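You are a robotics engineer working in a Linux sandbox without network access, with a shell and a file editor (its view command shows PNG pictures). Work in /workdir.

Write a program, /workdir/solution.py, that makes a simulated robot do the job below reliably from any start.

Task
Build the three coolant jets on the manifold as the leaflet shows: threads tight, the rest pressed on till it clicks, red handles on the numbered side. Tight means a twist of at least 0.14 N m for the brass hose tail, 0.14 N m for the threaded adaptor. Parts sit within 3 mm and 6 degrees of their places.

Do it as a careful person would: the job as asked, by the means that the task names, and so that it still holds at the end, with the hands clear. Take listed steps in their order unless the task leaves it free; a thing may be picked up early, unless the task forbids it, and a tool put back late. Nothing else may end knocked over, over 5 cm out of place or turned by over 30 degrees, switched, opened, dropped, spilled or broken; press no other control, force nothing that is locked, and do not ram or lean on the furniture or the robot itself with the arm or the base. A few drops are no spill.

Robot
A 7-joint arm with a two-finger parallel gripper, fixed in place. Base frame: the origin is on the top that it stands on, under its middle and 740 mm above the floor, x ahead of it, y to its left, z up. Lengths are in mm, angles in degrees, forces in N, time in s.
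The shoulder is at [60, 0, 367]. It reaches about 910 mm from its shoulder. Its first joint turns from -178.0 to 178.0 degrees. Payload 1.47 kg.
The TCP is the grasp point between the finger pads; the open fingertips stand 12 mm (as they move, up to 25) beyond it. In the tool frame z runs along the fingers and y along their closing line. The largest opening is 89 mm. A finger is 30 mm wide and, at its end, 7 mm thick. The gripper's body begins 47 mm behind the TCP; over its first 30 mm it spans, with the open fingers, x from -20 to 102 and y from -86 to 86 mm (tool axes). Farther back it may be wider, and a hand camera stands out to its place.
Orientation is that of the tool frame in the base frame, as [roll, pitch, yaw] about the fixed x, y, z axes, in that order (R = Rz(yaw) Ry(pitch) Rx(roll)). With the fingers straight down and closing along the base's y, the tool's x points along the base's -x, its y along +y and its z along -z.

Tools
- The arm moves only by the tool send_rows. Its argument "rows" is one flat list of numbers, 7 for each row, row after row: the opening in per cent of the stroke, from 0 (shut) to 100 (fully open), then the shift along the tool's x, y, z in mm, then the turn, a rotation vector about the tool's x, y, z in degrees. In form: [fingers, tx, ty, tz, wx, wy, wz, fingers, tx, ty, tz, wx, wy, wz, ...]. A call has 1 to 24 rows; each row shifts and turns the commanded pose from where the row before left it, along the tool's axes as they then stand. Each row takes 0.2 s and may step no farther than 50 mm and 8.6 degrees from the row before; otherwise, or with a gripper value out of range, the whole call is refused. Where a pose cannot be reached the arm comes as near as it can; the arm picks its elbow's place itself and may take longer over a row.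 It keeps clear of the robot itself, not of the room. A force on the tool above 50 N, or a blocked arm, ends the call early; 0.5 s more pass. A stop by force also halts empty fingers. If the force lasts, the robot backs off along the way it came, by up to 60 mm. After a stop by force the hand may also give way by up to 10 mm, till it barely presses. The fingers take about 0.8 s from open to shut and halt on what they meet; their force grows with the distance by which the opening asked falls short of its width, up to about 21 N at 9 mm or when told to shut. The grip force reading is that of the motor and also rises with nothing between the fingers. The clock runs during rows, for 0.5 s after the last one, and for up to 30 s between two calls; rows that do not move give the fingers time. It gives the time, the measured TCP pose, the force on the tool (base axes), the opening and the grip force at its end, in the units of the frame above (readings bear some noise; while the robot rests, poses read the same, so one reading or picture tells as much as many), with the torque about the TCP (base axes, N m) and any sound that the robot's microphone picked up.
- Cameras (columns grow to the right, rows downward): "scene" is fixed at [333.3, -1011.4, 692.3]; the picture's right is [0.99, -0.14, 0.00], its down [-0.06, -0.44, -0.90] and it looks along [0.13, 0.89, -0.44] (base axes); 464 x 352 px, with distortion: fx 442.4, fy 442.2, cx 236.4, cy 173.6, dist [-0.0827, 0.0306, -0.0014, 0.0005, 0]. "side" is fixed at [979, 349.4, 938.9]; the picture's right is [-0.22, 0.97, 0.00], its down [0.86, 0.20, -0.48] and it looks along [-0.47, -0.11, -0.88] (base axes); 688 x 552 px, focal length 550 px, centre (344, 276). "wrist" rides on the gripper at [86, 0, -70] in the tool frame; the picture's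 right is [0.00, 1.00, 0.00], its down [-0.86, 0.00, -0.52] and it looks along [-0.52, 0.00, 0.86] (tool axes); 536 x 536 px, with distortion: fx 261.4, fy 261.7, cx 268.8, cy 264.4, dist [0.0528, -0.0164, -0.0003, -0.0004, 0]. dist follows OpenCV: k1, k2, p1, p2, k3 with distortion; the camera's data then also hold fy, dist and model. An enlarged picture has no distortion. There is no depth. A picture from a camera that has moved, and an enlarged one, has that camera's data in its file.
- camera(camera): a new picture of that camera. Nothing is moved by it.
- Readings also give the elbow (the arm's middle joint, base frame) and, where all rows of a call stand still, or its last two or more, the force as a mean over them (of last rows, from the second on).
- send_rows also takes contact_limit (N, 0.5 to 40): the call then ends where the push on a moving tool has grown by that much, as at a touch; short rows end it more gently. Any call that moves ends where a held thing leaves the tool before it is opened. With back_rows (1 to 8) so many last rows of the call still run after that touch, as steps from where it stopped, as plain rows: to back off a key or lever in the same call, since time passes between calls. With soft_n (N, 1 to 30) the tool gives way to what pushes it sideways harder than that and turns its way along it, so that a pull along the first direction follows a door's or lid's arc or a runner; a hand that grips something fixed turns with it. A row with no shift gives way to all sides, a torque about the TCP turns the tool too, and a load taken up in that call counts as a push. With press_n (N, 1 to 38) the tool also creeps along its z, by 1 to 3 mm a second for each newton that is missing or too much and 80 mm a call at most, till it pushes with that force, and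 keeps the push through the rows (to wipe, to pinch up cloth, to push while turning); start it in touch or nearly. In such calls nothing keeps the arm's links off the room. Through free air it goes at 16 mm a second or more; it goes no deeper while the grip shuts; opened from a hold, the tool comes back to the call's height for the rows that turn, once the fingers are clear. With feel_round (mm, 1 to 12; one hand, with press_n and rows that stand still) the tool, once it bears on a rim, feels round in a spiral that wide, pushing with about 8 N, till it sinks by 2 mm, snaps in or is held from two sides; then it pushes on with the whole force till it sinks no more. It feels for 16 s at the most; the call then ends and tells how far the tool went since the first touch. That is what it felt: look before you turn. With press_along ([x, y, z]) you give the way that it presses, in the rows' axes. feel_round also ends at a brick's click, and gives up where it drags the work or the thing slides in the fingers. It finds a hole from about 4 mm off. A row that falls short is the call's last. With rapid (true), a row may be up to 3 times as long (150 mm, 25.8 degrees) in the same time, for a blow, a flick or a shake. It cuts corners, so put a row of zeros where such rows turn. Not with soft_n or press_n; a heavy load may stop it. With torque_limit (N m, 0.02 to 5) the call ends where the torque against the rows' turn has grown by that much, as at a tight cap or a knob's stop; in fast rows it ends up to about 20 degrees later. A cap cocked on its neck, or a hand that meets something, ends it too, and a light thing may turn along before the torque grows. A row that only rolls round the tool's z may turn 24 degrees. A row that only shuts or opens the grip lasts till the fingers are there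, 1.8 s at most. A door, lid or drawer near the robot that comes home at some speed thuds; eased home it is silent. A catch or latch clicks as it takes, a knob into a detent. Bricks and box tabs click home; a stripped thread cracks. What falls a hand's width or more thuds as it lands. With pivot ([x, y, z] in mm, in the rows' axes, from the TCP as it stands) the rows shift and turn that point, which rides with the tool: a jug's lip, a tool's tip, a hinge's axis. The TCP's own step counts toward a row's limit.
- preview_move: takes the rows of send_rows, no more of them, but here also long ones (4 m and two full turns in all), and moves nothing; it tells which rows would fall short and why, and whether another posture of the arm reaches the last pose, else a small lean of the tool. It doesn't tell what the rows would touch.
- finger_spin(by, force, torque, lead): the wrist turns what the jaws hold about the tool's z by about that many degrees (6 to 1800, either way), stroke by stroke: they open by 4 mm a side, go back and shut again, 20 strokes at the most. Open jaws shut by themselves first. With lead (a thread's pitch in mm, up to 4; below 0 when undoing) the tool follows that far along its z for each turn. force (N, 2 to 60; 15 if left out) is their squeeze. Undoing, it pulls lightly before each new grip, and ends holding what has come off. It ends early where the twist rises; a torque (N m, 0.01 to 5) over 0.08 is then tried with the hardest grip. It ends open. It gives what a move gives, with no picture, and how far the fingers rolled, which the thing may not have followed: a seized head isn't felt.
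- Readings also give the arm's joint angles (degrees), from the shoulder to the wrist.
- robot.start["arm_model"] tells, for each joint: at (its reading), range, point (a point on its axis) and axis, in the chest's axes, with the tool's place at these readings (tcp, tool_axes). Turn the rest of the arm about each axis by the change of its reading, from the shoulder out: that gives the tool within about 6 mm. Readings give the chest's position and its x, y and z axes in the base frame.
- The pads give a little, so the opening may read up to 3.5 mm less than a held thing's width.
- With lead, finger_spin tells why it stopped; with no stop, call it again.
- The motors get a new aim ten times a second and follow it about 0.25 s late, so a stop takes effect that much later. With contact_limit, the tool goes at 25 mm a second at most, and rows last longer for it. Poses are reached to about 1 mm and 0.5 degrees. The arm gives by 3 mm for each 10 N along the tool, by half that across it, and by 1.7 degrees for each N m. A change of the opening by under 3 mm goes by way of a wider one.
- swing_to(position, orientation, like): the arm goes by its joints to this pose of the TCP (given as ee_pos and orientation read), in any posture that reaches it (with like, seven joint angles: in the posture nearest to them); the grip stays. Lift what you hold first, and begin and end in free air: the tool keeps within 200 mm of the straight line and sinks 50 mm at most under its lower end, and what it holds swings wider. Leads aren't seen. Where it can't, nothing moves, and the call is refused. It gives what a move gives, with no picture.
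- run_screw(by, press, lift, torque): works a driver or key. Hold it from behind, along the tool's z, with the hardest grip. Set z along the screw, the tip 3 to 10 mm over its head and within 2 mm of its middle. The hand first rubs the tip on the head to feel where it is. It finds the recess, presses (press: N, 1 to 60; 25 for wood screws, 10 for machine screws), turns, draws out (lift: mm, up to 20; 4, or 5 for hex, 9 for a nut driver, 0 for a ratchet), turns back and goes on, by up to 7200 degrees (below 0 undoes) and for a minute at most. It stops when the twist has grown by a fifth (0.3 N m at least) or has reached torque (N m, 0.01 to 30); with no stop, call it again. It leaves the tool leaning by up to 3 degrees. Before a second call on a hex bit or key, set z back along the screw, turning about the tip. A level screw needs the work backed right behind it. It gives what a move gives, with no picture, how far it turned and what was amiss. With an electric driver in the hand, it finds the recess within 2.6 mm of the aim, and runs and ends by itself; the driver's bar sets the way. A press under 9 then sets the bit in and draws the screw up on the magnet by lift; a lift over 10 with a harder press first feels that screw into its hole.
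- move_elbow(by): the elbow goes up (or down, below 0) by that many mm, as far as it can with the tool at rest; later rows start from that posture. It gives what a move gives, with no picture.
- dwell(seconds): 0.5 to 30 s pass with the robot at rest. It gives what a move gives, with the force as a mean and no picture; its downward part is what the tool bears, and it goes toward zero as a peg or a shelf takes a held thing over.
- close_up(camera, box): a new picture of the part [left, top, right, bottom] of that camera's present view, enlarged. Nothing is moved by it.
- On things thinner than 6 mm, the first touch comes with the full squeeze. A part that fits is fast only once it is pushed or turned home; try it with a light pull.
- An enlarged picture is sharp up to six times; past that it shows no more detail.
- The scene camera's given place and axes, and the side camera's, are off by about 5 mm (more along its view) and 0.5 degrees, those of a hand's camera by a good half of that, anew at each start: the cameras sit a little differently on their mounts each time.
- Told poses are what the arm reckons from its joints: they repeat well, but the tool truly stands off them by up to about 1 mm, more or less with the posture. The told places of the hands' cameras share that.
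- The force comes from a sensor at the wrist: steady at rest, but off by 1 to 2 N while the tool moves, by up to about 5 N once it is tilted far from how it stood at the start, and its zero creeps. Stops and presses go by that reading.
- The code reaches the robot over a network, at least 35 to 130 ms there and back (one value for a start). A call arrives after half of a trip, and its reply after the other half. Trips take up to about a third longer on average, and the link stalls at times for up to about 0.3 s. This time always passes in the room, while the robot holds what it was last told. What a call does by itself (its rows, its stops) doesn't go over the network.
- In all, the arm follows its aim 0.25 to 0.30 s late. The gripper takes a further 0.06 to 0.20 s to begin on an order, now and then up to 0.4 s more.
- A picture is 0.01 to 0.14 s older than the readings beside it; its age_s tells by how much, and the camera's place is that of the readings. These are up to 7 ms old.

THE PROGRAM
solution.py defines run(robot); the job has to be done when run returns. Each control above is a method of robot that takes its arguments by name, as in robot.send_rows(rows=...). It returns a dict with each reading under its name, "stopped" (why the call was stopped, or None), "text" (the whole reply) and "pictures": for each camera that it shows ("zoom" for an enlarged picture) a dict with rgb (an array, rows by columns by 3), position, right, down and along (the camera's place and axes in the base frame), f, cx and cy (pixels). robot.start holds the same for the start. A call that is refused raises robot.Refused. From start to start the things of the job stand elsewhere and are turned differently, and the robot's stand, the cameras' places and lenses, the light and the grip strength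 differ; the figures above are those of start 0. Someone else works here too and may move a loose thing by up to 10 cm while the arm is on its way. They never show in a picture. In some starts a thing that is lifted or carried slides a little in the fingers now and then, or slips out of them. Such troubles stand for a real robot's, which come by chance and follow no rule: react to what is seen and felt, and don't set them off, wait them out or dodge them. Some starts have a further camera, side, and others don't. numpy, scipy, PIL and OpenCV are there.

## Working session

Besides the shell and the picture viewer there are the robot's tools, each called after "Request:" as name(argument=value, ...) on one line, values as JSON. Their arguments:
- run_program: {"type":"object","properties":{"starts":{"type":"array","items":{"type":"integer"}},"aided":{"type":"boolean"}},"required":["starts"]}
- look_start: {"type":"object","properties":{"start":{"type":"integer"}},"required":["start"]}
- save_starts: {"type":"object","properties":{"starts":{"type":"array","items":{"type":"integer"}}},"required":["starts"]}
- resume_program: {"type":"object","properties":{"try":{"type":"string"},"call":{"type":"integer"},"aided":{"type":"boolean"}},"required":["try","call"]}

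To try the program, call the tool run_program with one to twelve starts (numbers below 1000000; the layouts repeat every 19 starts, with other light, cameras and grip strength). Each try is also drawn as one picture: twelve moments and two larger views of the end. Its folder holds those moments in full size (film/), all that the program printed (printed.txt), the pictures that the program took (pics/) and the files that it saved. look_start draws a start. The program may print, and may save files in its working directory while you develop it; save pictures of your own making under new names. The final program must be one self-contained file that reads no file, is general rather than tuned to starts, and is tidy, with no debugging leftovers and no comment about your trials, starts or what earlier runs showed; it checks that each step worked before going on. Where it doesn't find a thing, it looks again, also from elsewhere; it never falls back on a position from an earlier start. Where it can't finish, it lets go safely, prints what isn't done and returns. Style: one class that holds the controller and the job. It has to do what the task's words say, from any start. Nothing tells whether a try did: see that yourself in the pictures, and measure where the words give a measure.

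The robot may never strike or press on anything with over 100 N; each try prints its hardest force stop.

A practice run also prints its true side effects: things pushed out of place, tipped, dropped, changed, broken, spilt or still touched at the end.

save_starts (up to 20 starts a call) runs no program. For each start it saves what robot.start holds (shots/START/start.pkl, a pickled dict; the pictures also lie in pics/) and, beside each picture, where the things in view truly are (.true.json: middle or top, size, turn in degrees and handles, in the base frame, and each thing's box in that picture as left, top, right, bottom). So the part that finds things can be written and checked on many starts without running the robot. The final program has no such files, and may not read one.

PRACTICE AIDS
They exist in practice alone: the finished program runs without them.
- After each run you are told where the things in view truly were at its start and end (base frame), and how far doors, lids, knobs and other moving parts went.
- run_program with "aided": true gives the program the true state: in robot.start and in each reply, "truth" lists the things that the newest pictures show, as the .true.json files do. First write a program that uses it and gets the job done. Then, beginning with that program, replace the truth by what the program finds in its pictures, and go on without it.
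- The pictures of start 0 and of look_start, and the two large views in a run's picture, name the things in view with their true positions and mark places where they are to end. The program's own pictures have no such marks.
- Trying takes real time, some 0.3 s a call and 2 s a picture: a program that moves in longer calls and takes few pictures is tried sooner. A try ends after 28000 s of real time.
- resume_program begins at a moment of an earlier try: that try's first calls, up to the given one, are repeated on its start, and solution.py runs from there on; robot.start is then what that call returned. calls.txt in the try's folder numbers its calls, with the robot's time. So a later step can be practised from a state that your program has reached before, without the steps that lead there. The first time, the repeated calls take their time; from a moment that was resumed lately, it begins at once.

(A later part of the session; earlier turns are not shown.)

Request:
run_program(starts=[409,410,411,412,413,414,415,416,417,418,419,420])

```text
start 409: the program ran to its end; ended at 1113 s after 628 calls; force stops 0; side effects: none; picture: runs/047_start409/film.png
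truly, at the start (base frame, mm): brass hose tail middle [563.0, -361.0, 23.0], turned 134.0 degrees; threaded adaptor middle [746.0, -243.0, 18.0], turned 155.0 degrees; threaded adaptor middle [266.0, -163.0, 18.0], turned -93.0 degrees; threaded adaptor middle [611.0, -101.0, 18.0], turned 90.0 degrees; coolant valve middle [284.0, -361.0, 25.0], turned -163.0 degrees; coolant valve middle [184.0, -174.0, 25.0], turned -133.0 degrees; coolant valve middle [224.0, -296.0, 25.0], turned 100.0 degrees; long grey hose piece middle [481.0, -369.0, 26.0], turned 126.0 degrees; long grey hose piece middle [286.0, -262.0, 26.0], turned -13.0 degrees; long grey hose piece middle [62.0, -227.0, 26.0], turned -9.0 degrees; short green hose piece middle [474.0, -80.0, 16.0], turned -160.0 degrees; short green hose piece middle [724.0, -329.0, 16.0], turned 135.0 degrees; short green hose piece middle [527.0, -105.0, 16.0], turned 79.0 degrees; yellow nozzle middle [400.0, -124.0, 19.0], turned 125.0 degrees; yellow nozzle middle [776.0, -327.0, 19.0], turned 35.0 degrees; yellow nozzle middle [797.0, -263.0, 19.0], turned -156.0 degrees
truly, at the end (base frame, mm): brass hose tail middle [340.0, -200.0, 49.0], turned -169.0 degrees; threaded adaptor middle [550.0, -200.0, 44.0], turned -111.0 degrees; threaded adaptor middle [410.0, -200.0, 44.0], turned -49.0 degrees; threaded adaptor middle [480.0, -200.0, 44.0], turned 130.0 degrees; coolant valve middle [410.0, -204.0, 76.0], turned -1.0 degrees; coolant valve middle [550.0, -205.0, 76.0], turned -1.0 degrees; coolant valve middle [480.0, -205.0, 76.0], turned 0.0 degrees; long grey hose piece middle [480.0, -200.0, 116.0], turned 81.0 degrees; long grey hose piece middle [410.0, -200.0, 116.0], turned -43.0 degrees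; long grey hose piece middle [550.0, -200.0, 116.0], turned 98.0 degrees; short green hose piece middle [410.0, -200.0, 147.0], turned 125.0 degrees; short green hose piece middle [550.0, -200.0, 147.0], turned 54.0 degrees; short green hose piece middle [480.0, -200.0, 147.0], turned 4.0 degrees; yellow nozzle middle [410.0, -200.0, 171.0], turned 155.0 degrees; yellow nozzle middle [480.0, -200.0, 171.0], turned -30.0 degrees; yellow nozzle middle [550.0, -200.0, 170.0], turned 112.0 degrees
The three jets are built.

start 410: the program ran to its end; ended at 1459 s after 672 calls; force stops 0; side effects: none; picture: runs/047_start410/film.png
truly, at the start (base frame, mm): brass hose tail middle [213.0, -190.0, 23.0], turned 122.0 degrees; threaded adaptor middle [687.0, -225.0, 18.0], turned -22.0 degrees; threaded adaptor middle [806.0, -138.0, 18.0], turned -110.0 degrees; threaded adaptor middle [645.0, -165.0, 18.0], turned -94.0 degrees; coolant valve middle [418.0, -280.0, 25.0], turned -42.0 degrees; coolant valve middle [60.0, -142.0, 25.0], turned 94.0 degrees; coolant valve middle [257.0, -253.0, 25.0], turned -7.0 degrees; long grey hose piece middle [237.0, -57.0, 26.0], turned 95.0 degrees; long grey hose piece middle [520.0, -44.0, 26.0], turned -119.0 degrees; long grey hose piece middle [349.0, 9.0, 26.0], turned 80.0 degrees; short green hose piece middle [493.0, 16.0, 16.0], turned -33.0 degrees; short green hose piece middle [636.0, -68.0, 16.0], turned -150.0 degrees; short green hose piece middle [713.0, -132.0, 16.0], turned 147.0 degrees; yellow nozzle middle [575.0, -2.0, 19.0], turned -92.0 degrees; yellow nozzle middle [722.0, -13.0, 19.0], turned -59.0 degrees; yellow nozzle middle [843.0, -238.0, 19.0], turned 44.0 degrees
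truly, at the end (base frame, mm): brass hose tail middle [340.0, -100.0, 49.0], turned -38.0 degrees; threaded adaptor middle [480.0, -100.0, 44.0], turned 23.0 degrees; threaded adaptor middle [550.0, -100.0, 44.0], turned -35.0 degrees; threaded adaptor middle [410.0, -100.0, 44.0], turned 22.0 degrees; coolant valve middle [410.0, -104.0, 76.0], turned 1.0 degrees; coolant valve middle [550.0, -105.0, 76.0], turned 1.0 degrees; coolant valve middle [480.0, -105.0, 76.0], turned 1.0 degrees; long grey hose piece middle [550.0, -100.0, 116.0], turned 133.0 degrees; long grey hose piece middle [480.0, -100.0, 116.0], turned -120.0 degrees; long grey hose piece middle [410.0, -100.0, 116.0], turned -10.0 degrees; short green hose piece middle [410.0, -100.0, 147.0], turned -124.0 degrees; short green hose piece middle [480.0, -100.0, 147.0], turned 135.0 degrees; short green hose piece middle [550.0, -100.0, 147.0], turned 72.0 degrees; yellow nozzle middle [410.0, -100.0, 171.0], turned 178.0 degrees; yellow nozzle middle [480.0, -100.0, 171.0], turned -149.0 degrees; yellow nozzle middle [550.0, -100.0, 171.0], turned -56.0 degrees
Trying again, as the long grey hose piece slipped out of the fingers.
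The three jets are built.

start 411: the program ran to its end; ended at 1316 s after 666 calls; force stops 0; side effects: none; picture: runs/047_start411/film.png
truly, at the start (base frame, mm): brass hose tail middle [518.0, 160.0, 23.0], turned 59.0 degrees; threaded adaptor middle [598.0, 241.0, 18.0], turned -107.0 degrees; threaded adaptor middle [470.0, 284.0, 24.0], turned -133.0 degrees; threaded adaptor middle [246.0, 35.0, 18.0], turned -176.0 degrees; coolant valve middle [157.0, 109.0, 25.0], turned -33.0 degrees; coolant valve middle [303.0, -45.0, 25.0], turned 125.0 degrees; coolant valve middle [201.0, 182.0, 25.0], turned 111.0 degrees; long grey hose piece middle [150.0, -140.0, 26.0], turned -17.0 degrees; long grey hose piece middle [216.0, -62.0, 26.0], turned 31.0 degrees; long grey hose piece middle [341.0, -7.0, 26.0], turned -71.0 degrees; short green hose piece middle [534.0, 258.0, 16.0], turned -46.0 degrees; short green hose piece middle [420.0, 523.0, 16.0], turned 20.0 degrees; short green hose piece middle [717.0, 391.0, 16.0], turned -12.0 degrees; yellow nozzle middle [619.0, 331.0, 19.0], turned -71.0 degrees; yellow nozzle middle [445.0, 46.0, 19.0], turned 65.0 degrees; yellow nozzle middle [529.0, 348.0, 19.0], turned -145.0 degrees
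truly, at the end (base frame, mm): brass hose tail middle [276.0, 134.0, 49.0], turned 175.0 degrees; threaded adaptor middle [424.0, 283.0, 44.0], turned 16.0 degrees; threaded adaptor middle [375.0, 233.0, 44.0], turned -48.0 degrees; threaded adaptor middle [325.0, 184.0, 44.0], turned -107.0 degrees; coolant valve middle [378.0, 230.0, 76.0], turned 46.0 degrees; coolant valve middle [427.0, 280.0, 76.0], turned 45.0 degrees; coolant valve middle [328.0, 181.0, 76.0], turned 45.0 degrees; long grey hose piece middle [424.0, 283.0, 116.0], turned -8.0 degrees; long grey hose piece middle [375.0, 233.0, 116.0], turned 9.0 degrees; long grey hose piece middle [325.0, 184.0, 116.0], turned -115.0 degrees; short green hose piece middle [325.0, 184.0, 147.0], turned -120.0 degrees; short green hose piece middle [375.0, 233.0, 147.0], turned -71.0 degrees; short green hose piece middle [424.0, 283.0, 147.0], turned -89.0 degrees; yellow nozzle middle [424.0, 283.0, 171.0], turned -147.0 degrees; yellow nozzle middle [325.0, 184.0, 171.0], turned 5.0 degrees; yellow nozzle middle [375.0, 233.0, 171.0], turned 138.0 degrees
Trying again, as the fingers did not close on the short green hose piece.
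The three jets are built.

start 412: the program ran to its end; ended at 1357 s after 628 calls; force stops 0; side effects: none; picture: runs/047_start412/film.png
truly, at the start (base frame, mm): brass hose tail middle [75.0, -287.0, 23.0], turned 81.0 degrees; threaded adaptor middle [123.0, -358.0, 18.0], turned 61.0 degrees; threaded adaptor middle [96.0, -427.0, 18.0], turned 42.0 degrees; threaded adaptor middle [113.0, -219.0, 18.0], turned -2.0 degrees; coolant valve middle [355.0, -709.0, 25.0], turned 174.0 degrees; coolant valve middle [236.0, -567.0, 25.0], turned 134.0 degrees; coolant valve middle [192.0, -674.0, 25.0], turned -138.0 degrees; long grey hose piece middle [306.0, -212.0, 26.0], turned 11.0 degrees; long grey hose piece middle [164.0, -590.0, 26.0], turned 86.0 degrees; long grey hose piece middle [373.0, -526.0, 26.0], turned 37.0 degrees; short green hose piece middle [169.0, -56.0, 16.0], turned -28.0 degrees; short green hose piece middle [263.0, -93.0, 16.0], turned 22.0 degrees; short green hose piece middle [389.0, -131.0, 16.0], turned -97.0 degrees; yellow nozzle middle [153.0, 45.0, 19.0], turned -142.0 degrees; yellow nozzle middle [334.0, -89.0, 19.0], turned -79.0 degrees; yellow nozzle middle [236.0, -21.0, 19.0], turned 34.0 degrees
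truly, at the end (base frame, mm): brass hose tail middle [200.0, -460.0, 49.0], turned 148.0 degrees; threaded adaptor middle [200.0, -390.0, 44.0], turned 146.0 degrees; threaded adaptor middle [200.0, -250.0, 44.0], turned 147.0 degrees; threaded adaptor middle [200.0, -320.0, 44.0], turned 90.0 degrees; coolant valve middle [204.0, -250.0, 76.0], turned 91.0 degrees; coolant valve middle [204.0, -390.0, 76.0], turned 91.0 degrees; coolant valve middle [204.0, -320.0, 76.0], turned 90.0 degrees; long grey hose piece middle [200.0, -320.0, 116.0], turned 11.0 degrees; long grey hose piece middle [200.0, -390.0, 116.0], turned 161.0 degrees; long grey hose piece middle [200.0, -250.0, 116.0], turned 97.0 degrees; short green hose piece middle [200.0, -320.0, 147.0], turned -11.0 degrees; short green hose piece middle [200.0, -390.0, 147.0], turned 39.0 degrees; short green hose piece middle [200.0, -250.0, 147.0], turned -68.0 degrees; yellow nozzle middle [200.0, -250.0, 170.0], turned -154.0 degrees; yellow nozzle middle [200.0, -390.0, 170.0], turned -64.0 degrees; yellow nozzle middle [200.0, -320.0, 171.0], turned 52.0 degrees
The three jets are built.

start 413: the program ran to its end; ended at 1907 s after 802 calls; force stops 0; side effects: none; picture: runs/047_start413/film.png
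truly, at the start (base frame, mm): brass hose tail middle [253.0, -147.0, 23.0], turned 119.0 degrees; threaded adaptor middle [275.0, -310.0, 18.0], turned 104.0 degrees; threaded adaptor middle [653.0, -339.0, 18.0], turned 4.0 degrees; threaded adaptor middle [188.0, -299.0, 18.0], turned 124.0 degrees; coolant valve middle [151.0, -208.0, 25.0], turned 173.0 degrees; coolant valve middle [435.0, -104.0, 25.0], turned -68.0 degrees; coolant valve middle [49.0, -214.0, 25.0], turned -68.0 degrees; long grey hose piece middle [328.0, -152.0, 26.0], turned 76.0 degrees; long grey hose piece middle [255.0, -371.0, 26.0], turned -142.0 degrees; long grey hose piece middle [105.0, -284.0, 26.0], turned -38.0 degrees; short green hose piece middle [784.0, -125.0, 16.0], turned 89.0 degrees; short green hose piece middle [523.0, -369.0, 16.0], turned 153.0 degrees; short green hose piece middle [721.0, -250.0, 16.0], turned 159.0 degrees; yellow nozzle middle [383.0, -88.0, 19.0], turned -77.0 degrees; yellow nozzle middle [757.0, -190.0, 19.0], turned -129.0 degrees; yellow nozzle middle [627.0, -107.0, 19.0], turned 83.0 degrees
truly, at the end (base frame, mm): brass hose tail middle [340.0, -200.0, 49.0], turned 130.0 degrees; threaded adaptor middle [410.0, -200.0, 44.0], turned -111.0 degrees; threaded adaptor middle [480.0, -200.0, 44.0], turned -111.0 degrees; threaded adaptor middle [550.0, -200.0, 44.0], turned -170.0 degrees; coolant valve middle [480.0, -205.0, 76.0], turned 1.0 degrees; coolant valve middle [410.0, -204.0, 76.0], turned 0.0 degrees; coolant valve middle [550.0, -205.0, 76.0], turned -1.0 degrees; long grey hose piece middle [410.0, -200.0, 116.0], turned 60.0 degrees; long grey hose piece middle [480.0, -200.0, 116.0], turned -173.0 degrees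; long grey hose piece middle [550.0, -200.0, 116.0], turned -53.0 degrees; short green hose piece middle [550.0, -200.0, 147.0], turned 8.0 degrees; short green hose piece middle [410.0, -200.0, 147.0], turned 107.0 degrees; short green hose piece middle [480.0, -200.0, 147.0], turned 99.0 degrees; yellow nozzle middle [410.0, -200.0, 171.0], turned -136.0 degrees; yellow nozzle middle [550.0, -200.0, 171.0], turned 154.0 degrees; yellow nozzle middle [480.0, -200.0, 172.0], turned 8.0 degrees
Trying again, as the threaded adaptor slipped out of the fingers.
Trying again, as a threaded adaptor is no longer where it was.
Trying again, as a threaded adaptor is no longer where it was.
Trying again, as a threaded adaptor is no longer where it was.
Trying again, as the threaded adaptor slipped out of the fingers.
Trying again, as the threaded adaptor slipped out of the fingers.
Trying again, as the threaded adaptor slipped out of the fingers.
The three jets are built.

start 414: the program ran to its end; ended at 1172 s after 633 calls; force stops 0; side effects: none; picture: runs/047_start414/film.png
truly, at the start (base frame, mm): brass hose tail middle [169.0, -255.0, 23.0], turned 34.0 degrees; threaded adaptor middle [525.0, -134.0, 24.0], turned -111.0 degrees; threaded adaptor middle [492.0, 7.0, 18.0], turned -164.0 degrees; threaded adaptor middle [738.0, -164.0, 18.0], turned -178.0 degrees; coolant valve middle [413.0, 17.0, 25.0], turned -106.0 degrees; coolant valve middle [341.0, -11.0, 25.0], turned -99.0 degrees; coolant valve middle [193.0, -198.0, 25.0], turned -53.0 degrees; long grey hose piece middle [280.0, -236.0, 26.0], turned 139.0 degrees; long grey hose piece middle [184.0, -111.0, 26.0], turned 1.0 degrees; long grey hose piece middle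 [491.0, -261.0, 26.0], turned -155.0 degrees; short green hose piece middle [681.0, -183.0, 16.0], turned -79.0 degrees; short green hose piece middle [582.0, -277.0, 16.0], turned -71.0 degrees; short green hose piece middle [685.0, -241.0, 16.0], turned -105.0 degrees; yellow nozzle middle [834.0, -248.0, 19.0], turned -109.0 degrees; yellow nozzle middle [686.0, -105.0, 19.0], turned 25.0 degrees; yellow nozzle middle [819.0, 50.0, 19.0], turned 4.0 degrees
truly, at the end (base frame, mm): brass hose tail middle [340.0, -100.0, 49.0], turned 143.0 degrees; threaded adaptor middle [480.0, -100.0, 44.0], turned 22.0 degrees; threaded adaptor middle [410.0, -100.0, 44.0], turned -99.0 degrees; threaded adaptor middle [550.0, -100.0, 44.0], turned -98.0 degrees; coolant valve middle [480.0, -105.0, 76.0], turned 1.0 degrees; coolant valve middle [410.0, -104.0, 76.0], turned 1.0 degrees; coolant valve middle [550.0, -105.0, 76.0], turned 1.0 degrees; long grey hose piece middle [480.0, -100.0, 116.0], turned 94.0 degrees; long grey hose piece middle [550.0, -100.0, 116.0], turned -55.0 degrees; long grey hose piece middle [410.0, -100.0, 116.0], turned 145.0 degrees; short green hose piece middle [480.0, -100.0, 147.0], turned -138.0 degrees; short green hose piece middle [410.0, -100.0, 147.0], turned -130.0 degrees; short green hose piece middle [550.0, -100.0, 147.0], turned -165.0 degrees; yellow nozzle middle [550.0, -100.0, 171.0], turned 164.0 degrees; yellow nozzle middle [410.0, -100.0, 171.0], turned -51.0 degrees; yellow nozzle middle [480.0, -100.0, 171.0], turned -86.0 degrees
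The three jets are built.

start 415: the program ran to its end; ended at 1186 s after 611 calls; force stops 0; side effects: none; picture: runs/047_start415/film.png
truly, at the start (base frame, mm): brass hose tail middle [463.0, -84.0, 23.0], turned 109.0 degrees; threaded adaptor middle [385.0, -131.0, 18.0], turned 113.0 degrees; threaded adaptor middle [661.0, -286.0, 18.0], turned 107.0 degrees; threaded adaptor middle [249.0, -197.0, 18.0], turned -31.0 degrees; coolant valve middle [535.0, -383.0, 25.0], turned 68.0 degrees; coolant valve middle [163.0, -197.0, 25.0], turned -65.0 degrees; coolant valve middle [41.0, -313.0, 25.0], turned 113.0 degrees; long grey hose piece middle [549.0, -100.0, 26.0], turned -99.0 degrees; long grey hose piece middle [301.0, -362.0, 26.0], turned 154.0 degrees; long grey hose piece middle [64.0, -218.0, 26.0], turned -165.0 degrees; short green hose piece middle [418.0, -361.0, 16.0], turned -71.0 degrees; short green hose piece middle [605.0, -142.0, 16.0], turned -53.0 degrees; short green hose piece middle [701.0, -363.0, 16.0], turned 26.0 degrees; yellow nozzle middle [699.0, -119.0, 19.0], turned 94.0 degrees; yellow nozzle middle [754.0, -353.0, 19.0], turned -39.0 degrees; yellow nozzle middle [815.0, -82.0, 19.0], turned 18.0 degrees
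truly, at the end (base frame, mm): brass hose tail middle [340.0, -200.0, 49.0], turned -169.0 degrees; threaded adaptor middle [410.0, -200.0, 44.0], turned -109.0 degrees; threaded adaptor middle [480.0, -200.0, 44.0], turned -170.0 degrees; threaded adaptor middle [550.0, -200.0, 44.0], turned 70.0 degrees; coolant valve middle [410.0, -204.0, 76.0], turned 0.0 degrees; coolant valve middle [480.0, -205.0, 76.0], turned 1.0 degrees; coolant valve middle [550.0, -205.0, 76.0], turned 1.0 degrees; long grey hose piece middle [410.0, -200.0, 116.0], turned -174.0 degrees; long grey hose piece middle [480.0, -200.0, 116.0], turned 109.0 degrees; long grey hose piece middle [550.0, -200.0, 116.0], turned -164.0 degrees; short green hose piece middle [410.0, -200.0, 147.0], turned -101.0 degrees; short green hose piece middle [480.0, -200.0, 147.0], turned -53.0 degrees; short green hose piece middle [550.0, -200.0, 147.0], turned -54.0 degrees; yellow nozzle middle [410.0, -200.0, 171.0], turned 20.0 degrees; yellow nozzle middle [480.0, -200.0, 171.0], turned -103.0 degrees; yellow nozzle middle [550.0, -200.0, 171.0], turned -51.0 degrees
The three jets are built.

start 416: the program ran to its end; ended at 1252 s after 669 calls; force stops 0; side effects: none; picture: runs/047_start416/film.png
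truly, at the start (base frame, mm): brass hose tail middle [343.0, -183.0, 23.0], turned 84.0 degrees; threaded adaptor middle [728.0, -72.0, 18.0], turned -4.0 degrees; threaded adaptor middle [498.0, -182.0, 18.0], turned 106.0 degrees; threaded adaptor middle [405.0, -172.0, 18.0], turned 40.0 degrees; coolant valve middle [272.0, -167.0, 25.0], turned -80.0 degrees; coolant valve middle [207.0, -91.0, 25.0], turned -55.0 degrees; coolant valve middle [191.0, 120.0, 25.0], turned 7.0 degrees; long grey hose piece middle [215.0, 16.0, 26.0], turned -42.0 degrees; long grey hose piece middle [271.0, -25.0, 26.0], turned -157.0 degrees; long grey hose piece middle [129.0, -174.0, 26.0], turned -16.0 degrees; short green hose piece middle [776.0, -175.0, 16.0], turned -102.0 degrees; short green hose piece middle [506.0, 99.0, 16.0], turned -81.0 degrees; short green hose piece middle [821.0, 34.0, 16.0], turned -2.0 degrees; yellow nozzle middle [649.0, -52.0, 19.0], turned 152.0 degrees; yellow nozzle middle [647.0, 3.0, 19.0], turned 161.0 degrees; yellow nozzle middle [649.0, -108.0, 19.0], turned 43.0 degrees
truly, at the end (base frame, mm): brass hose tail middle [340.0, 0.0, 49.0], turned -144.0 degrees; threaded adaptor middle [550.0, 0.0, 44.0], turned 96.0 degrees; threaded adaptor middle [480.0, 0.0, 44.0], turned 156.0 degrees; threaded adaptor middle [410.0, 0.0, 44.0], turned 98.0 degrees; coolant valve middle [410.0, -4.0, 76.0], turned -1.0 degrees; coolant valve middle [480.0, -5.0, 76.0], turned 1.0 degrees; coolant valve middle [550.0, -5.0, 76.0], turned 1.0 degrees; long grey hose piece middle [480.0, 0.0, 116.0], turned -95.0 degrees; long grey hose piece middle [410.0, 0.0, 116.0], turned 134.0 degrees; long grey hose piece middle [550.0, 0.0,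 116.0], turned -48.0 degrees; short green hose piece middle [480.0, 0.0, 147.0], turned -171.0 degrees; short green hose piece middle [410.0, 0.0, 147.0], turned 174.0 degrees; short green hose piece middle [550.0, 0.0, 147.0], turned 59.0 degrees; yellow nozzle middle [480.0, 0.0, 172.0], turned 107.0 degrees; yellow nozzle middle [410.0, 0.0, 171.0], turned 117.0 degrees; yellow nozzle middle [550.0, 0.0, 170.0], turned -32.0 degrees
Trying again, as the short green hose piece slipped out of the fingers.
The three jets are built.

start 417: the program ran to its end; ended at 1361 s after 648 calls; force stops 0; side effects: none; picture: runs/047_start417/film.png
truly, at the start (base frame, mm): brass hose tail middle [303.0, 233.0, 23.0], turned -19.0 degrees; threaded adaptor middle [346.0, 198.0, 18.0], turned -132.0 degrees; threaded adaptor middle [671.0, 224.0, 18.0], turned 160.0 degrees; threaded adaptor middle [778.0, 417.0, 18.0], turned -178.0 degrees; coolant valve middle [413.0, -13.0, 25.0], turned -161.0 degrees; coolant valve middle [210.0, 107.0, 25.0], turned 68.0 degrees; coolant valve middle [183.0, -161.0, 25.0], turned -149.0 degrees; long grey hose piece middle [326.0, -10.0, 26.0], turned 82.0 degrees; long grey hose piece middle [201.0, 0.0, 26.0], turned 113.0 degrees; long grey hose piece middle [252.0, 154.0, 26.0], turned -160.0 degrees; short green hose piece middle [631.0, 578.0, 16.0], turned -153.0 degrees; short green hose piece middle [634.0, 188.0, 16.0], turned 76.0 degrees; short green hose piece middle [572.0, 104.0, 16.0], turned -132.0 degrees; yellow nozzle middle [551.0, 496.0, 19.0], turned -50.0 degrees; yellow nozzle middle [578.0, 360.0, 19.0], turned 11.0 degrees; yellow nozzle middle [637.0, 274.0, 19.0], turned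 51.0 degrees
truly, at the end (base frame, mm): brass hose tail middle [346.0, 134.0, 49.0], turned -51.0 degrees; threaded adaptor middle [396.0, 184.0, 44.0], turned 10.0 degrees; threaded adaptor middle [445.0, 233.0, 44.0], turned -110.0 degrees; threaded adaptor middle [495.0, 283.0, 44.0], turned -109.0 degrees; coolant valve middle [399.0, 181.0, 76.0], turned 45.0 degrees; coolant valve middle [448.0, 230.0, 76.0], turned 45.0 degrees; coolant valve middle [498.0, 280.0, 76.0], turned 45.0 degrees; long grey hose piece middle [445.0, 233.0, 116.0], turned 37.0 degrees; long grey hose piece middle [495.0, 283.0, 116.0], turned 71.0 degrees; long grey hose piece middle [396.0, 184.0, 116.0], turned -171.0 degrees; short green hose piece middle [495.0, 283.0, 147.0], turned 85.0 degrees; short green hose piece middle [445.0, 233.0, 147.0], turned 17.0 degrees; short green hose piece middle [396.0, 184.0, 147.0], turned -177.0 degrees; yellow nozzle middle [495.0, 283.0, 171.0], turned -141.0 degrees; yellow nozzle middle [396.0, 184.0, 172.0], turned -64.0 degrees; yellow nozzle middle [445.0, 233.0, 172.0], turned -9.0 degrees
Trying again, as a brass hose tail is no longer where it was.
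The three jets are built.

start 418: the program ran to its end; ended at 1249 s after 681 calls; force stops 0; side effects: none; picture: runs/047_start418/film.png
truly, at the start (base frame, mm): brass hose tail middle [272.0, 298.0, 23.0], turned -43.0 degrees; threaded adaptor middle [488.0, 112.0, 18.0], turned 27.0 degrees; threaded adaptor middle [224.0, -17.0, 18.0], turned 42.0 degrees; threaded adaptor middle [722.0, 423.0, 18.0], turned -60.0 degrees; coolant valve middle [372.0, 303.0, 25.0], turned 23.0 degrees; coolant valve middle [243.0, 76.0, 25.0], turned 172.0 degrees; coolant valve middle [357.0, 38.0, 25.0], turned 20.0 degrees; long grey hose piece middle [248.0, 228.0, 26.0], turned -33.0 degrees; long grey hose piece middle [164.0, -104.0, 26.0], turned -154.0 degrees; long grey hose piece middle [282.0, 21.0, 26.0], turned -132.0 degrees; short green hose piece middle [564.0, 328.0, 16.0], turned 102.0 degrees; short green hose piece middle [585.0, 448.0, 16.0], turned -13.0 degrees; short green hose piece middle [547.0, 551.0, 16.0], turned 122.0 degrees; yellow nozzle middle [506.0, 402.0, 19.0], turned 159.0 degrees; yellow nozzle middle [646.0, 463.0, 19.0], turned -15.0 degrees; yellow nozzle middle [671.0, 292.0, 19.0], turned 113.0 degrees
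truly, at the end (base frame, mm): brass hose tail middle [311.0, 170.0, 49.0], turned 15.0 degrees; threaded adaptor middle [361.0, 219.0, 44.0], turned 134.0 degrees; threaded adaptor middle [410.0, 269.0, 44.0], turned 135.0 degrees; threaded adaptor middle [460.0, 318.0, 44.0], turned 18.0 degrees; coolant valve middle [364.0, 216.0, 76.0], turned 46.0 degrees; coolant valve middle [463.0, 315.0, 76.0], turned 44.0 degrees; coolant valve middle [413.0, 266.0, 76.0], turned 46.0 degrees; long grey hose piece middle [361.0, 219.0, 116.0], turned -108.0 degrees; long grey hose piece middle [460.0, 318.0, 116.0], turned -179.0 degrees; long grey hose piece middle [410.0, 269.0, 116.0], turned -172.0 degrees; short green hose piece middle [361.0, 219.0, 147.0], turned 27.0 degrees; short green hose piece middle [410.0, 269.0, 147.0], turned -87.0 degrees; short green hose piece middle [460.0, 318.0, 147.0], turned 33.0 degrees; yellow nozzle middle [361.0, 219.0, 171.0], turned 69.0 degrees; yellow nozzle middle [460.0, 318.0, 171.0], turned -113.0 degrees; yellow nozzle middle [410.0, 269.0, 172.0], turned 53.0 degrees
Trying again, as the fingers did not close on the coolant valve.
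The three jets are built.

start 419: the program ran to its end; ended at 1090 s after 584 calls; force stops 0; side effects: none; picture: runs/047_start419/film.png
truly, at the start (base frame, mm): brass hose tail middle [337.0, -35.0, 23.0], turned 7.0 degrees; threaded adaptor middle [604.0, 75.0, 18.0], turned 88.0 degrees; threaded adaptor middle [341.0, 76.0, 24.0], turned 0.0 degrees; threaded adaptor middle [706.0, 326.0, 18.0], turned -155.0 degrees; coolant valve middle [371.0, 260.0, 25.0], turned -90.0 degrees; coolant valve middle [261.0, 33.0, 25.0], turned 167.0 degrees; coolant valve middle [228.0, -179.0, 25.0], turned -124.0 degrees; long grey hose piece middle [382.0, 25.0, 26.0], turned -51.0 degrees; long grey hose piece middle [390.0, -58.0, 26.0], turned -69.0 degrees; long grey hose piece middle [439.0, -20.0, 26.0], turned -83.0 degrees; short green hose piece middle [653.0, 282.0, 16.0], turned 22.0 degrees; short green hose piece middle [411.0, 215.0, 16.0], turned 166.0 degrees; short green hose piece middle [492.0, 381.0, 16.0], turned 18.0 degrees; yellow nozzle middle [632.0, 205.0, 19.0], turned -168.0 degrees; yellow nozzle middle [755.0, 228.0, 19.0], turned 12.0 degrees; yellow nozzle middle [556.0, 450.0, 19.0], turned 88.0 degrees
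truly, at the end (base frame, mm): brass hose tail middle [382.0, 99.0, 49.0], turned 116.0 degrees; threaded adaptor middle [481.0, 198.0, 44.0], turned 179.0 degrees; threaded adaptor middle [431.0, 149.0, 44.0], turned 59.0 degrees; threaded adaptor middle [530.0, 248.0, 44.0], turned -62.0 degrees; coolant valve middle [434.0, 146.0, 76.0], turned 46.0 degrees; coolant valve middle [484.0, 195.0, 76.0], turned 46.0 degrees; coolant valve middle [533.0, 245.0, 76.0], turned 47.0 degrees; long grey hose piece middle [431.0, 149.0, 116.0], turned -66.0 degrees; long grey hose piece middle [530.0, 248.0, 116.0], turned -99.0 degrees; long grey hose piece middle [481.0, 198.0, 116.0], turned -112.0 degrees; short green hose piece middle [530.0, 248.0, 147.0], turned -38.0 degrees; short green hose piece middle [431.0, 149.0, 147.0], turned 166.0 degrees; short green hose piece middle [481.0, 198.0, 147.0], turned -57.0 degrees; yellow nozzle middle [431.0, 148.0, 171.0], turned 116.0 degrees; yellow nozzle middle [530.0, 248.0, 172.0], turned -47.0 degrees; yellow nozzle middle [481.0, 198.0, 170.0], turned 13.0 degrees
The three jets are built.

start 420: the program ran to its end; ended at 1122 s after 587 calls; force stops 0; side effects: none; picture: runs/047_start420/film.png
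truly, at the start (base frame, mm): brass hose tail middle [193.0, -214.0, 23.0], turned 1.0 degrees; threaded adaptor middle [509.0, -119.0, 18.0], turned 103.0 degrees; threaded adaptor middle [508.0, -366.0, 18.0], turned -146.0 degrees; threaded adaptor middle [719.0, -147.0, 18.0], turned -22.0 degrees; coolant valve middle [174.0, -155.0, 25.0], turned 124.0 degrees; coolant valve middle [182.0, -312.0, 25.0], turned -164.0 degrees; coolant valve middle [277.0, -359.0, 25.0], turned 21.0 degrees; long grey hose piece middle [423.0, -249.0, 26.0], turned 138.0 degrees; long grey hose piece middle [372.0, -365.0, 26.0], turned 126.0 degrees; long grey hose piece middle [271.0, -213.0, 26.0], turned -4.0 degrees; short green hose piece middle [365.0, -114.0, 16.0], turned -37.0 degrees; short green hose piece middle [663.0, -162.0, 16.0], turned -24.0 degrees; short green hose piece middle [775.0, -55.0, 16.0], turned 65.0 degrees; yellow nozzle middle [686.0, -245.0, 19.0], turned 165.0 degrees; yellow nozzle middle [457.0, -113.0, 19.0], turned -60.0 degrees; yellow nozzle middle [596.0, -264.0, 19.0], turned 127.0 degrees
truly, at the end (base frame, mm): brass hose tail middle [340.0, -200.0, 49.0], turned 71.0 degrees; threaded adaptor middle [410.0, -200.0, 44.0], turned 126.0 degrees; threaded adaptor middle [480.0, -200.0, 44.0], turned -49.0 degrees; threaded adaptor middle [550.0, -200.0, 44.0], turned 9.0 degrees; coolant valve middle [480.0, -205.0, 76.0], turned 1.0 degrees; coolant valve middle [550.0, -205.0, 76.0], turned 0.0 degrees; coolant valve middle [410.0, -204.0, 76.0], turned -1.0 degrees; long grey hose piece middle [480.0, -200.0, 116.0], turned 144.0 degrees; long grey hose piece middle [550.0, -200.0, 116.0], turned 96.0 degrees; long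 grey hose piece middle [410.0, -200.0, 116.0], turned -64.0 degrees; short green hose piece middle [410.0, -200.0, 147.0], turned -97.0 degrees; short green hose piece middle [480.0, -200.0, 147.0], turned -98.0 degrees; short green hose piece middle [550.0, -200.0, 147.0], turned -11.0 degrees; yellow nozzle middle [550.0, -200.0, 171.0], turned 105.0 degrees; yellow nozzle middle [410.0, -200.0, 171.0], turned -135.0 degrees; yellow nozzle middle [480.0, -200.0, 172.0], turned 97.0 degrees
The three jets are built.
```

View /workdir/runs/047_start413/film.png

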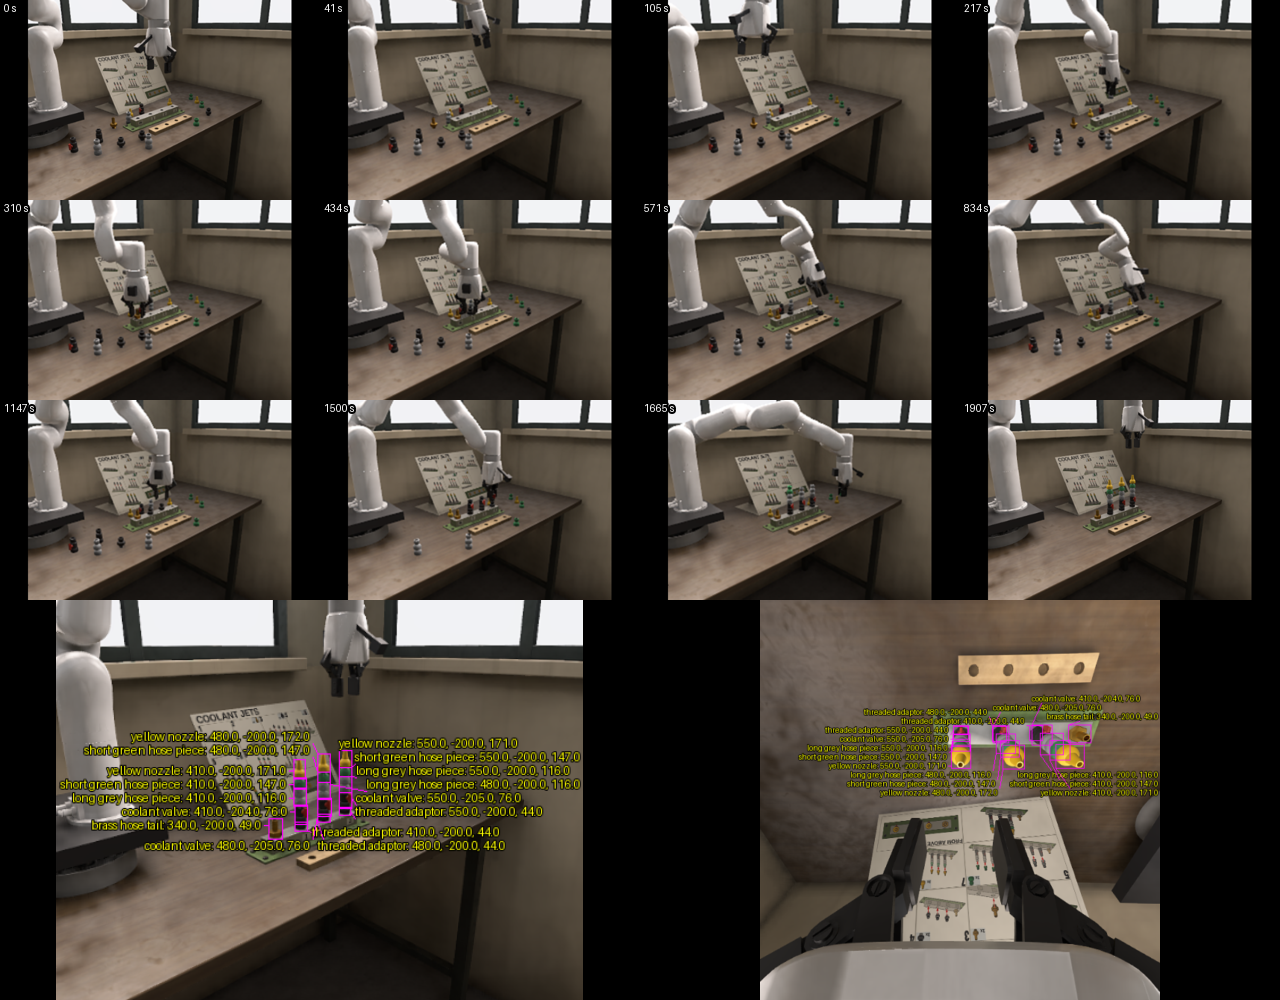

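```bash
cd /workdir
ls runs/047_start413 | head; ls runs/047_start413/pics | wc -l; head -c 600 runs/047_start413/calls.txt; grep -n -i "heard\|thud" runs/047_start413/calls.txt | head -20
```

```text
calls.txt
film
film.png
pics
printed.txt
solution.py
208
1 7.1 s swing_to
2 7.1 s preview_move
3 8.7 s send_rows
4 8.8 s close_up
5 10.7 s preview_move
6 13.9 s send_rows
7 14.0 s close_up
8 14.1 s preview_move
9 16.3 s send_rows
10 16.3 s close_up
11 16.4 s preview_move
12 21.8 s send_rows
13 23.8 s send_rows
14 23.9 s close_up
15 23.9 s preview_move
16 26.1 s send_rows
17 26.2 s close_up
18 27.4 s preview_move
19 32.8 s send_rows
20 34.8 s send_rows
21 34.8 s close_up
22 37.4 s preview_move
23 41.0 s send_rows
24 41.0 s close_up
25 51.1 s preview_move
26 54.2 s send_rows
27 54.3 s close_up
28 73.8 s preview_move
29 77.6 s send_rows
30 77.6 s close
```

```bash
cd /workdir; ls runs/047_start413/pics | grep png | tr '\n' ' '; echo; grep close_up runs/047_start413/calls.txt | awk '{printf "%s:%s ", $1,$2}'; cat dev/pm.py
```

```text
000_scene.png 000_side.png 000_wrist.png 005_zoom.png 009_zoom.png 012_zoom.png 017_zoom.png 020_zoom.png 026_zoom.png 030_zoom.png 034_zoom.png 038_zoom.png 044_zoom.png 050_zoom.png 055_zoom.png 060_zoom.png 070_zoom.png 081_zoom.png 090_zoom.png 101_zoom.png 110_zoom.png 117_zoom.png 143_zoom.png 151_zoom.png 161_zoom.png 166_zoom.png 191_zoom.png 195_zoom.png 209_zoom.png 213_zoom.png 218_zoom.png 222_zoom.png 228_zoom.png 232_zoom.png 236_zoom.png 242_zoom.png 245_zoom.png 249_zoom.png 255_zoom.png 258_zoom.png 273_zoom.png 277_zoom.png 295_zoom.png 299_zoom.png 302_zoom.png 305_zoom.png 323_zoom.png 327_zoom.png 336_zoom.png 346_zoom.png 355_zoom.png 367_zoom.png 375_zoom.png 380_zoom.png 405_zoom.png 410_zoom.png 418_zoom.png 425_zoom.png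 450_zoom.png 454_zoom.png 462_zoom.png 476_zoom.png 483_zoom.png 492_zoom.png 501_zoom.png 505_zoom.png 514_zoom.png 527_zoom.png 530_zoom.png 538_zoom.png 547_zoom.png 555_zoom.png 570_zoom.png 574_zoom.png 582_zoom.png 596_zoom.png 599_zoom.png 607_zoom.png 623_zoom.png 629_zoom.png 637_zoom.png 650_zoom.png 653_zoom.png 661_zoom.png 674_zoom.png 677_zoom.png 686_zoom.png 699_zoom.png 702_zoom.png 710_zoom.png 719_zoom.png 728_zoom.png 741_zoom.png 744_zoom.png 753_zoom.png 771_zoom.png 774_zoom.png 782_zoom.png 800_zoom.png 806_zoom.png 815_zoom.png 824_zoom.png 832_zoom.png 851_zoom.png 
4:8.8 7:14.0 10:16.3 14:23.9 17:26.2 21:34.8 24:41.0 27:54.3 30:77.6 34:106.9 38:137.2 42:170.9 46:193.6 54:217.5 64:231.9 72:252.9 82:269.2 90:288.3 96:300.2 119:355.8 126:365.9 135:386.3 140:393.9 163:449.3 167:454.2 180:476.1 183:503.5 187:537.0 191:554.9 196:577.7 199:608.5 202:643.6 207:678.1 210:707.5 213:739.0 218:776.0 221:806.4 235:853.8 238:885.2 255:929.1 259:951.3 262:955.7 265:959.9 282:993.0 286:1016.0 294:1042.5 304:1062.0 312:1089.1 324:1115.8 332:1137.7 337:1145.4 361:1206.2 365:1211.1 373:1224.5 380:1234.7 404:1293.9 408:1301.5 416:1315.7 430:1331.6 437:1341.2 445:1361.4 454:1383.0 458:1390.6 467:1412.0 479:1425.6 482:1430.8 490:1452.8 499:1475.0 507:1497.1 521:1512.9 525:1518.7 533:1531.0 547:1546.6 550:1550.1 558:1563.2 573:1579.9 579:1587.3 587:1601.1 600:1615.5 603:1619.5 611:1633.5 624:1647.6 627:1652.1 635:1670.1 648:1684.1 651:1689.1 659:1703.1 668:1714.3 677:1729.3 690:1743.2 693:1747.7 701:1760.6 719:1779.3 722:1784.3 730:1806.1 748:1825.2 754:1833.0 762:1845.9 771:1861.8 779:1881.9 798:1901.8 import sys,cv2,numpy as np,json
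run=sys.argv[1]; ims=[]
for n in map(int,sys.argv[2:]):
    im=cv2.resize(cv2.imread(f'/workdir/runs/{run}/pics/{n:03d}_zoom.png'),(300,300)); cv2.putText(im,str(n),(5,20),0,.7,(0,255,0),2); ims.append(im)
    j=json.load(open(f'/workdir/runs/{run}/pics/{n:03d}_zoom.json')); print(n,np.round(j['position']),np.round(j['along'],2))
while len(ims)%6: ims.append(ims[0]*0)
cv2.imwrite('/workdir/m1.png',np.vstack([np.hstack(ims[i:i+6]) for i in range(0,len(ims),6)]))
```

```bash
cd /workdir; python dev/pm.py 047_start413 195 209 213 218 222 228 232 236 242 245 249 255 258 273 277 295 299 302 305 323 327 336 346 355
```

```text
195 [ 730. -374.  169.] [-0.47  0.21 -0.86]
209 [ 538. -243.  351.] [-0.27  0.14 -0.95]
213 [ 558. -139.  144.] [-0.   -0.68 -0.73]
218 [ 565. -369.   95.] [-0.06  0.93 -0.36]
222 [ 546. -139.  112.] [ 0.08 -0.87 -0.49]
228 [ 560. -274.  356.] [-0.27  0.15 -0.95]
232 [ 619. -248.  415.] [-0.28  0.13 -0.95]
236 [ 557. -133.  133.] [ 0.01 -0.73 -0.68]
242 [ 558. -258.  345.] [-0.28  0.15 -0.95]
245 [ 593. -248.  415.] [-0.28  0.14 -0.95]
249 [ 558. -148.  156.] [ 0.   -0.57 -0.82]
255 [ 558. -256.  344.] [-0.28  0.14 -0.95]
258 [ 557. -268.  202.] [-0.   -0.02 -1.  ]
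273 [ 561. -232.  351.] [-0.28  0.14 -0.95]
277 [ 558. -171.  174.] [ 0.   -0.33 -0.94]
295 [ 674. -175.  344.] [-0.3   0.09 -0.95]
299 [723. -44. 121.] [ 0.02 -0.81 -0.59]
302 [712. -19. 123.] [ 0.08 -0.8  -0.59]
305 [721. -46. 127.] [ 0.04 -0.77 -0.63]
323 [ 664. -190.  345.] [-0.29  0.1  -0.95]
327 [ 568. -181.  158.] [-0.16 -0.49 -0.86]
336 [ 753. -203.  159.] [-0.5   0.15 -0.85]
346 [708. -63. 101.] [-0.25 -0.87 -0.42]
355 [ 627. -317.  198.] [ 0.22  0.43 -0.87]
```

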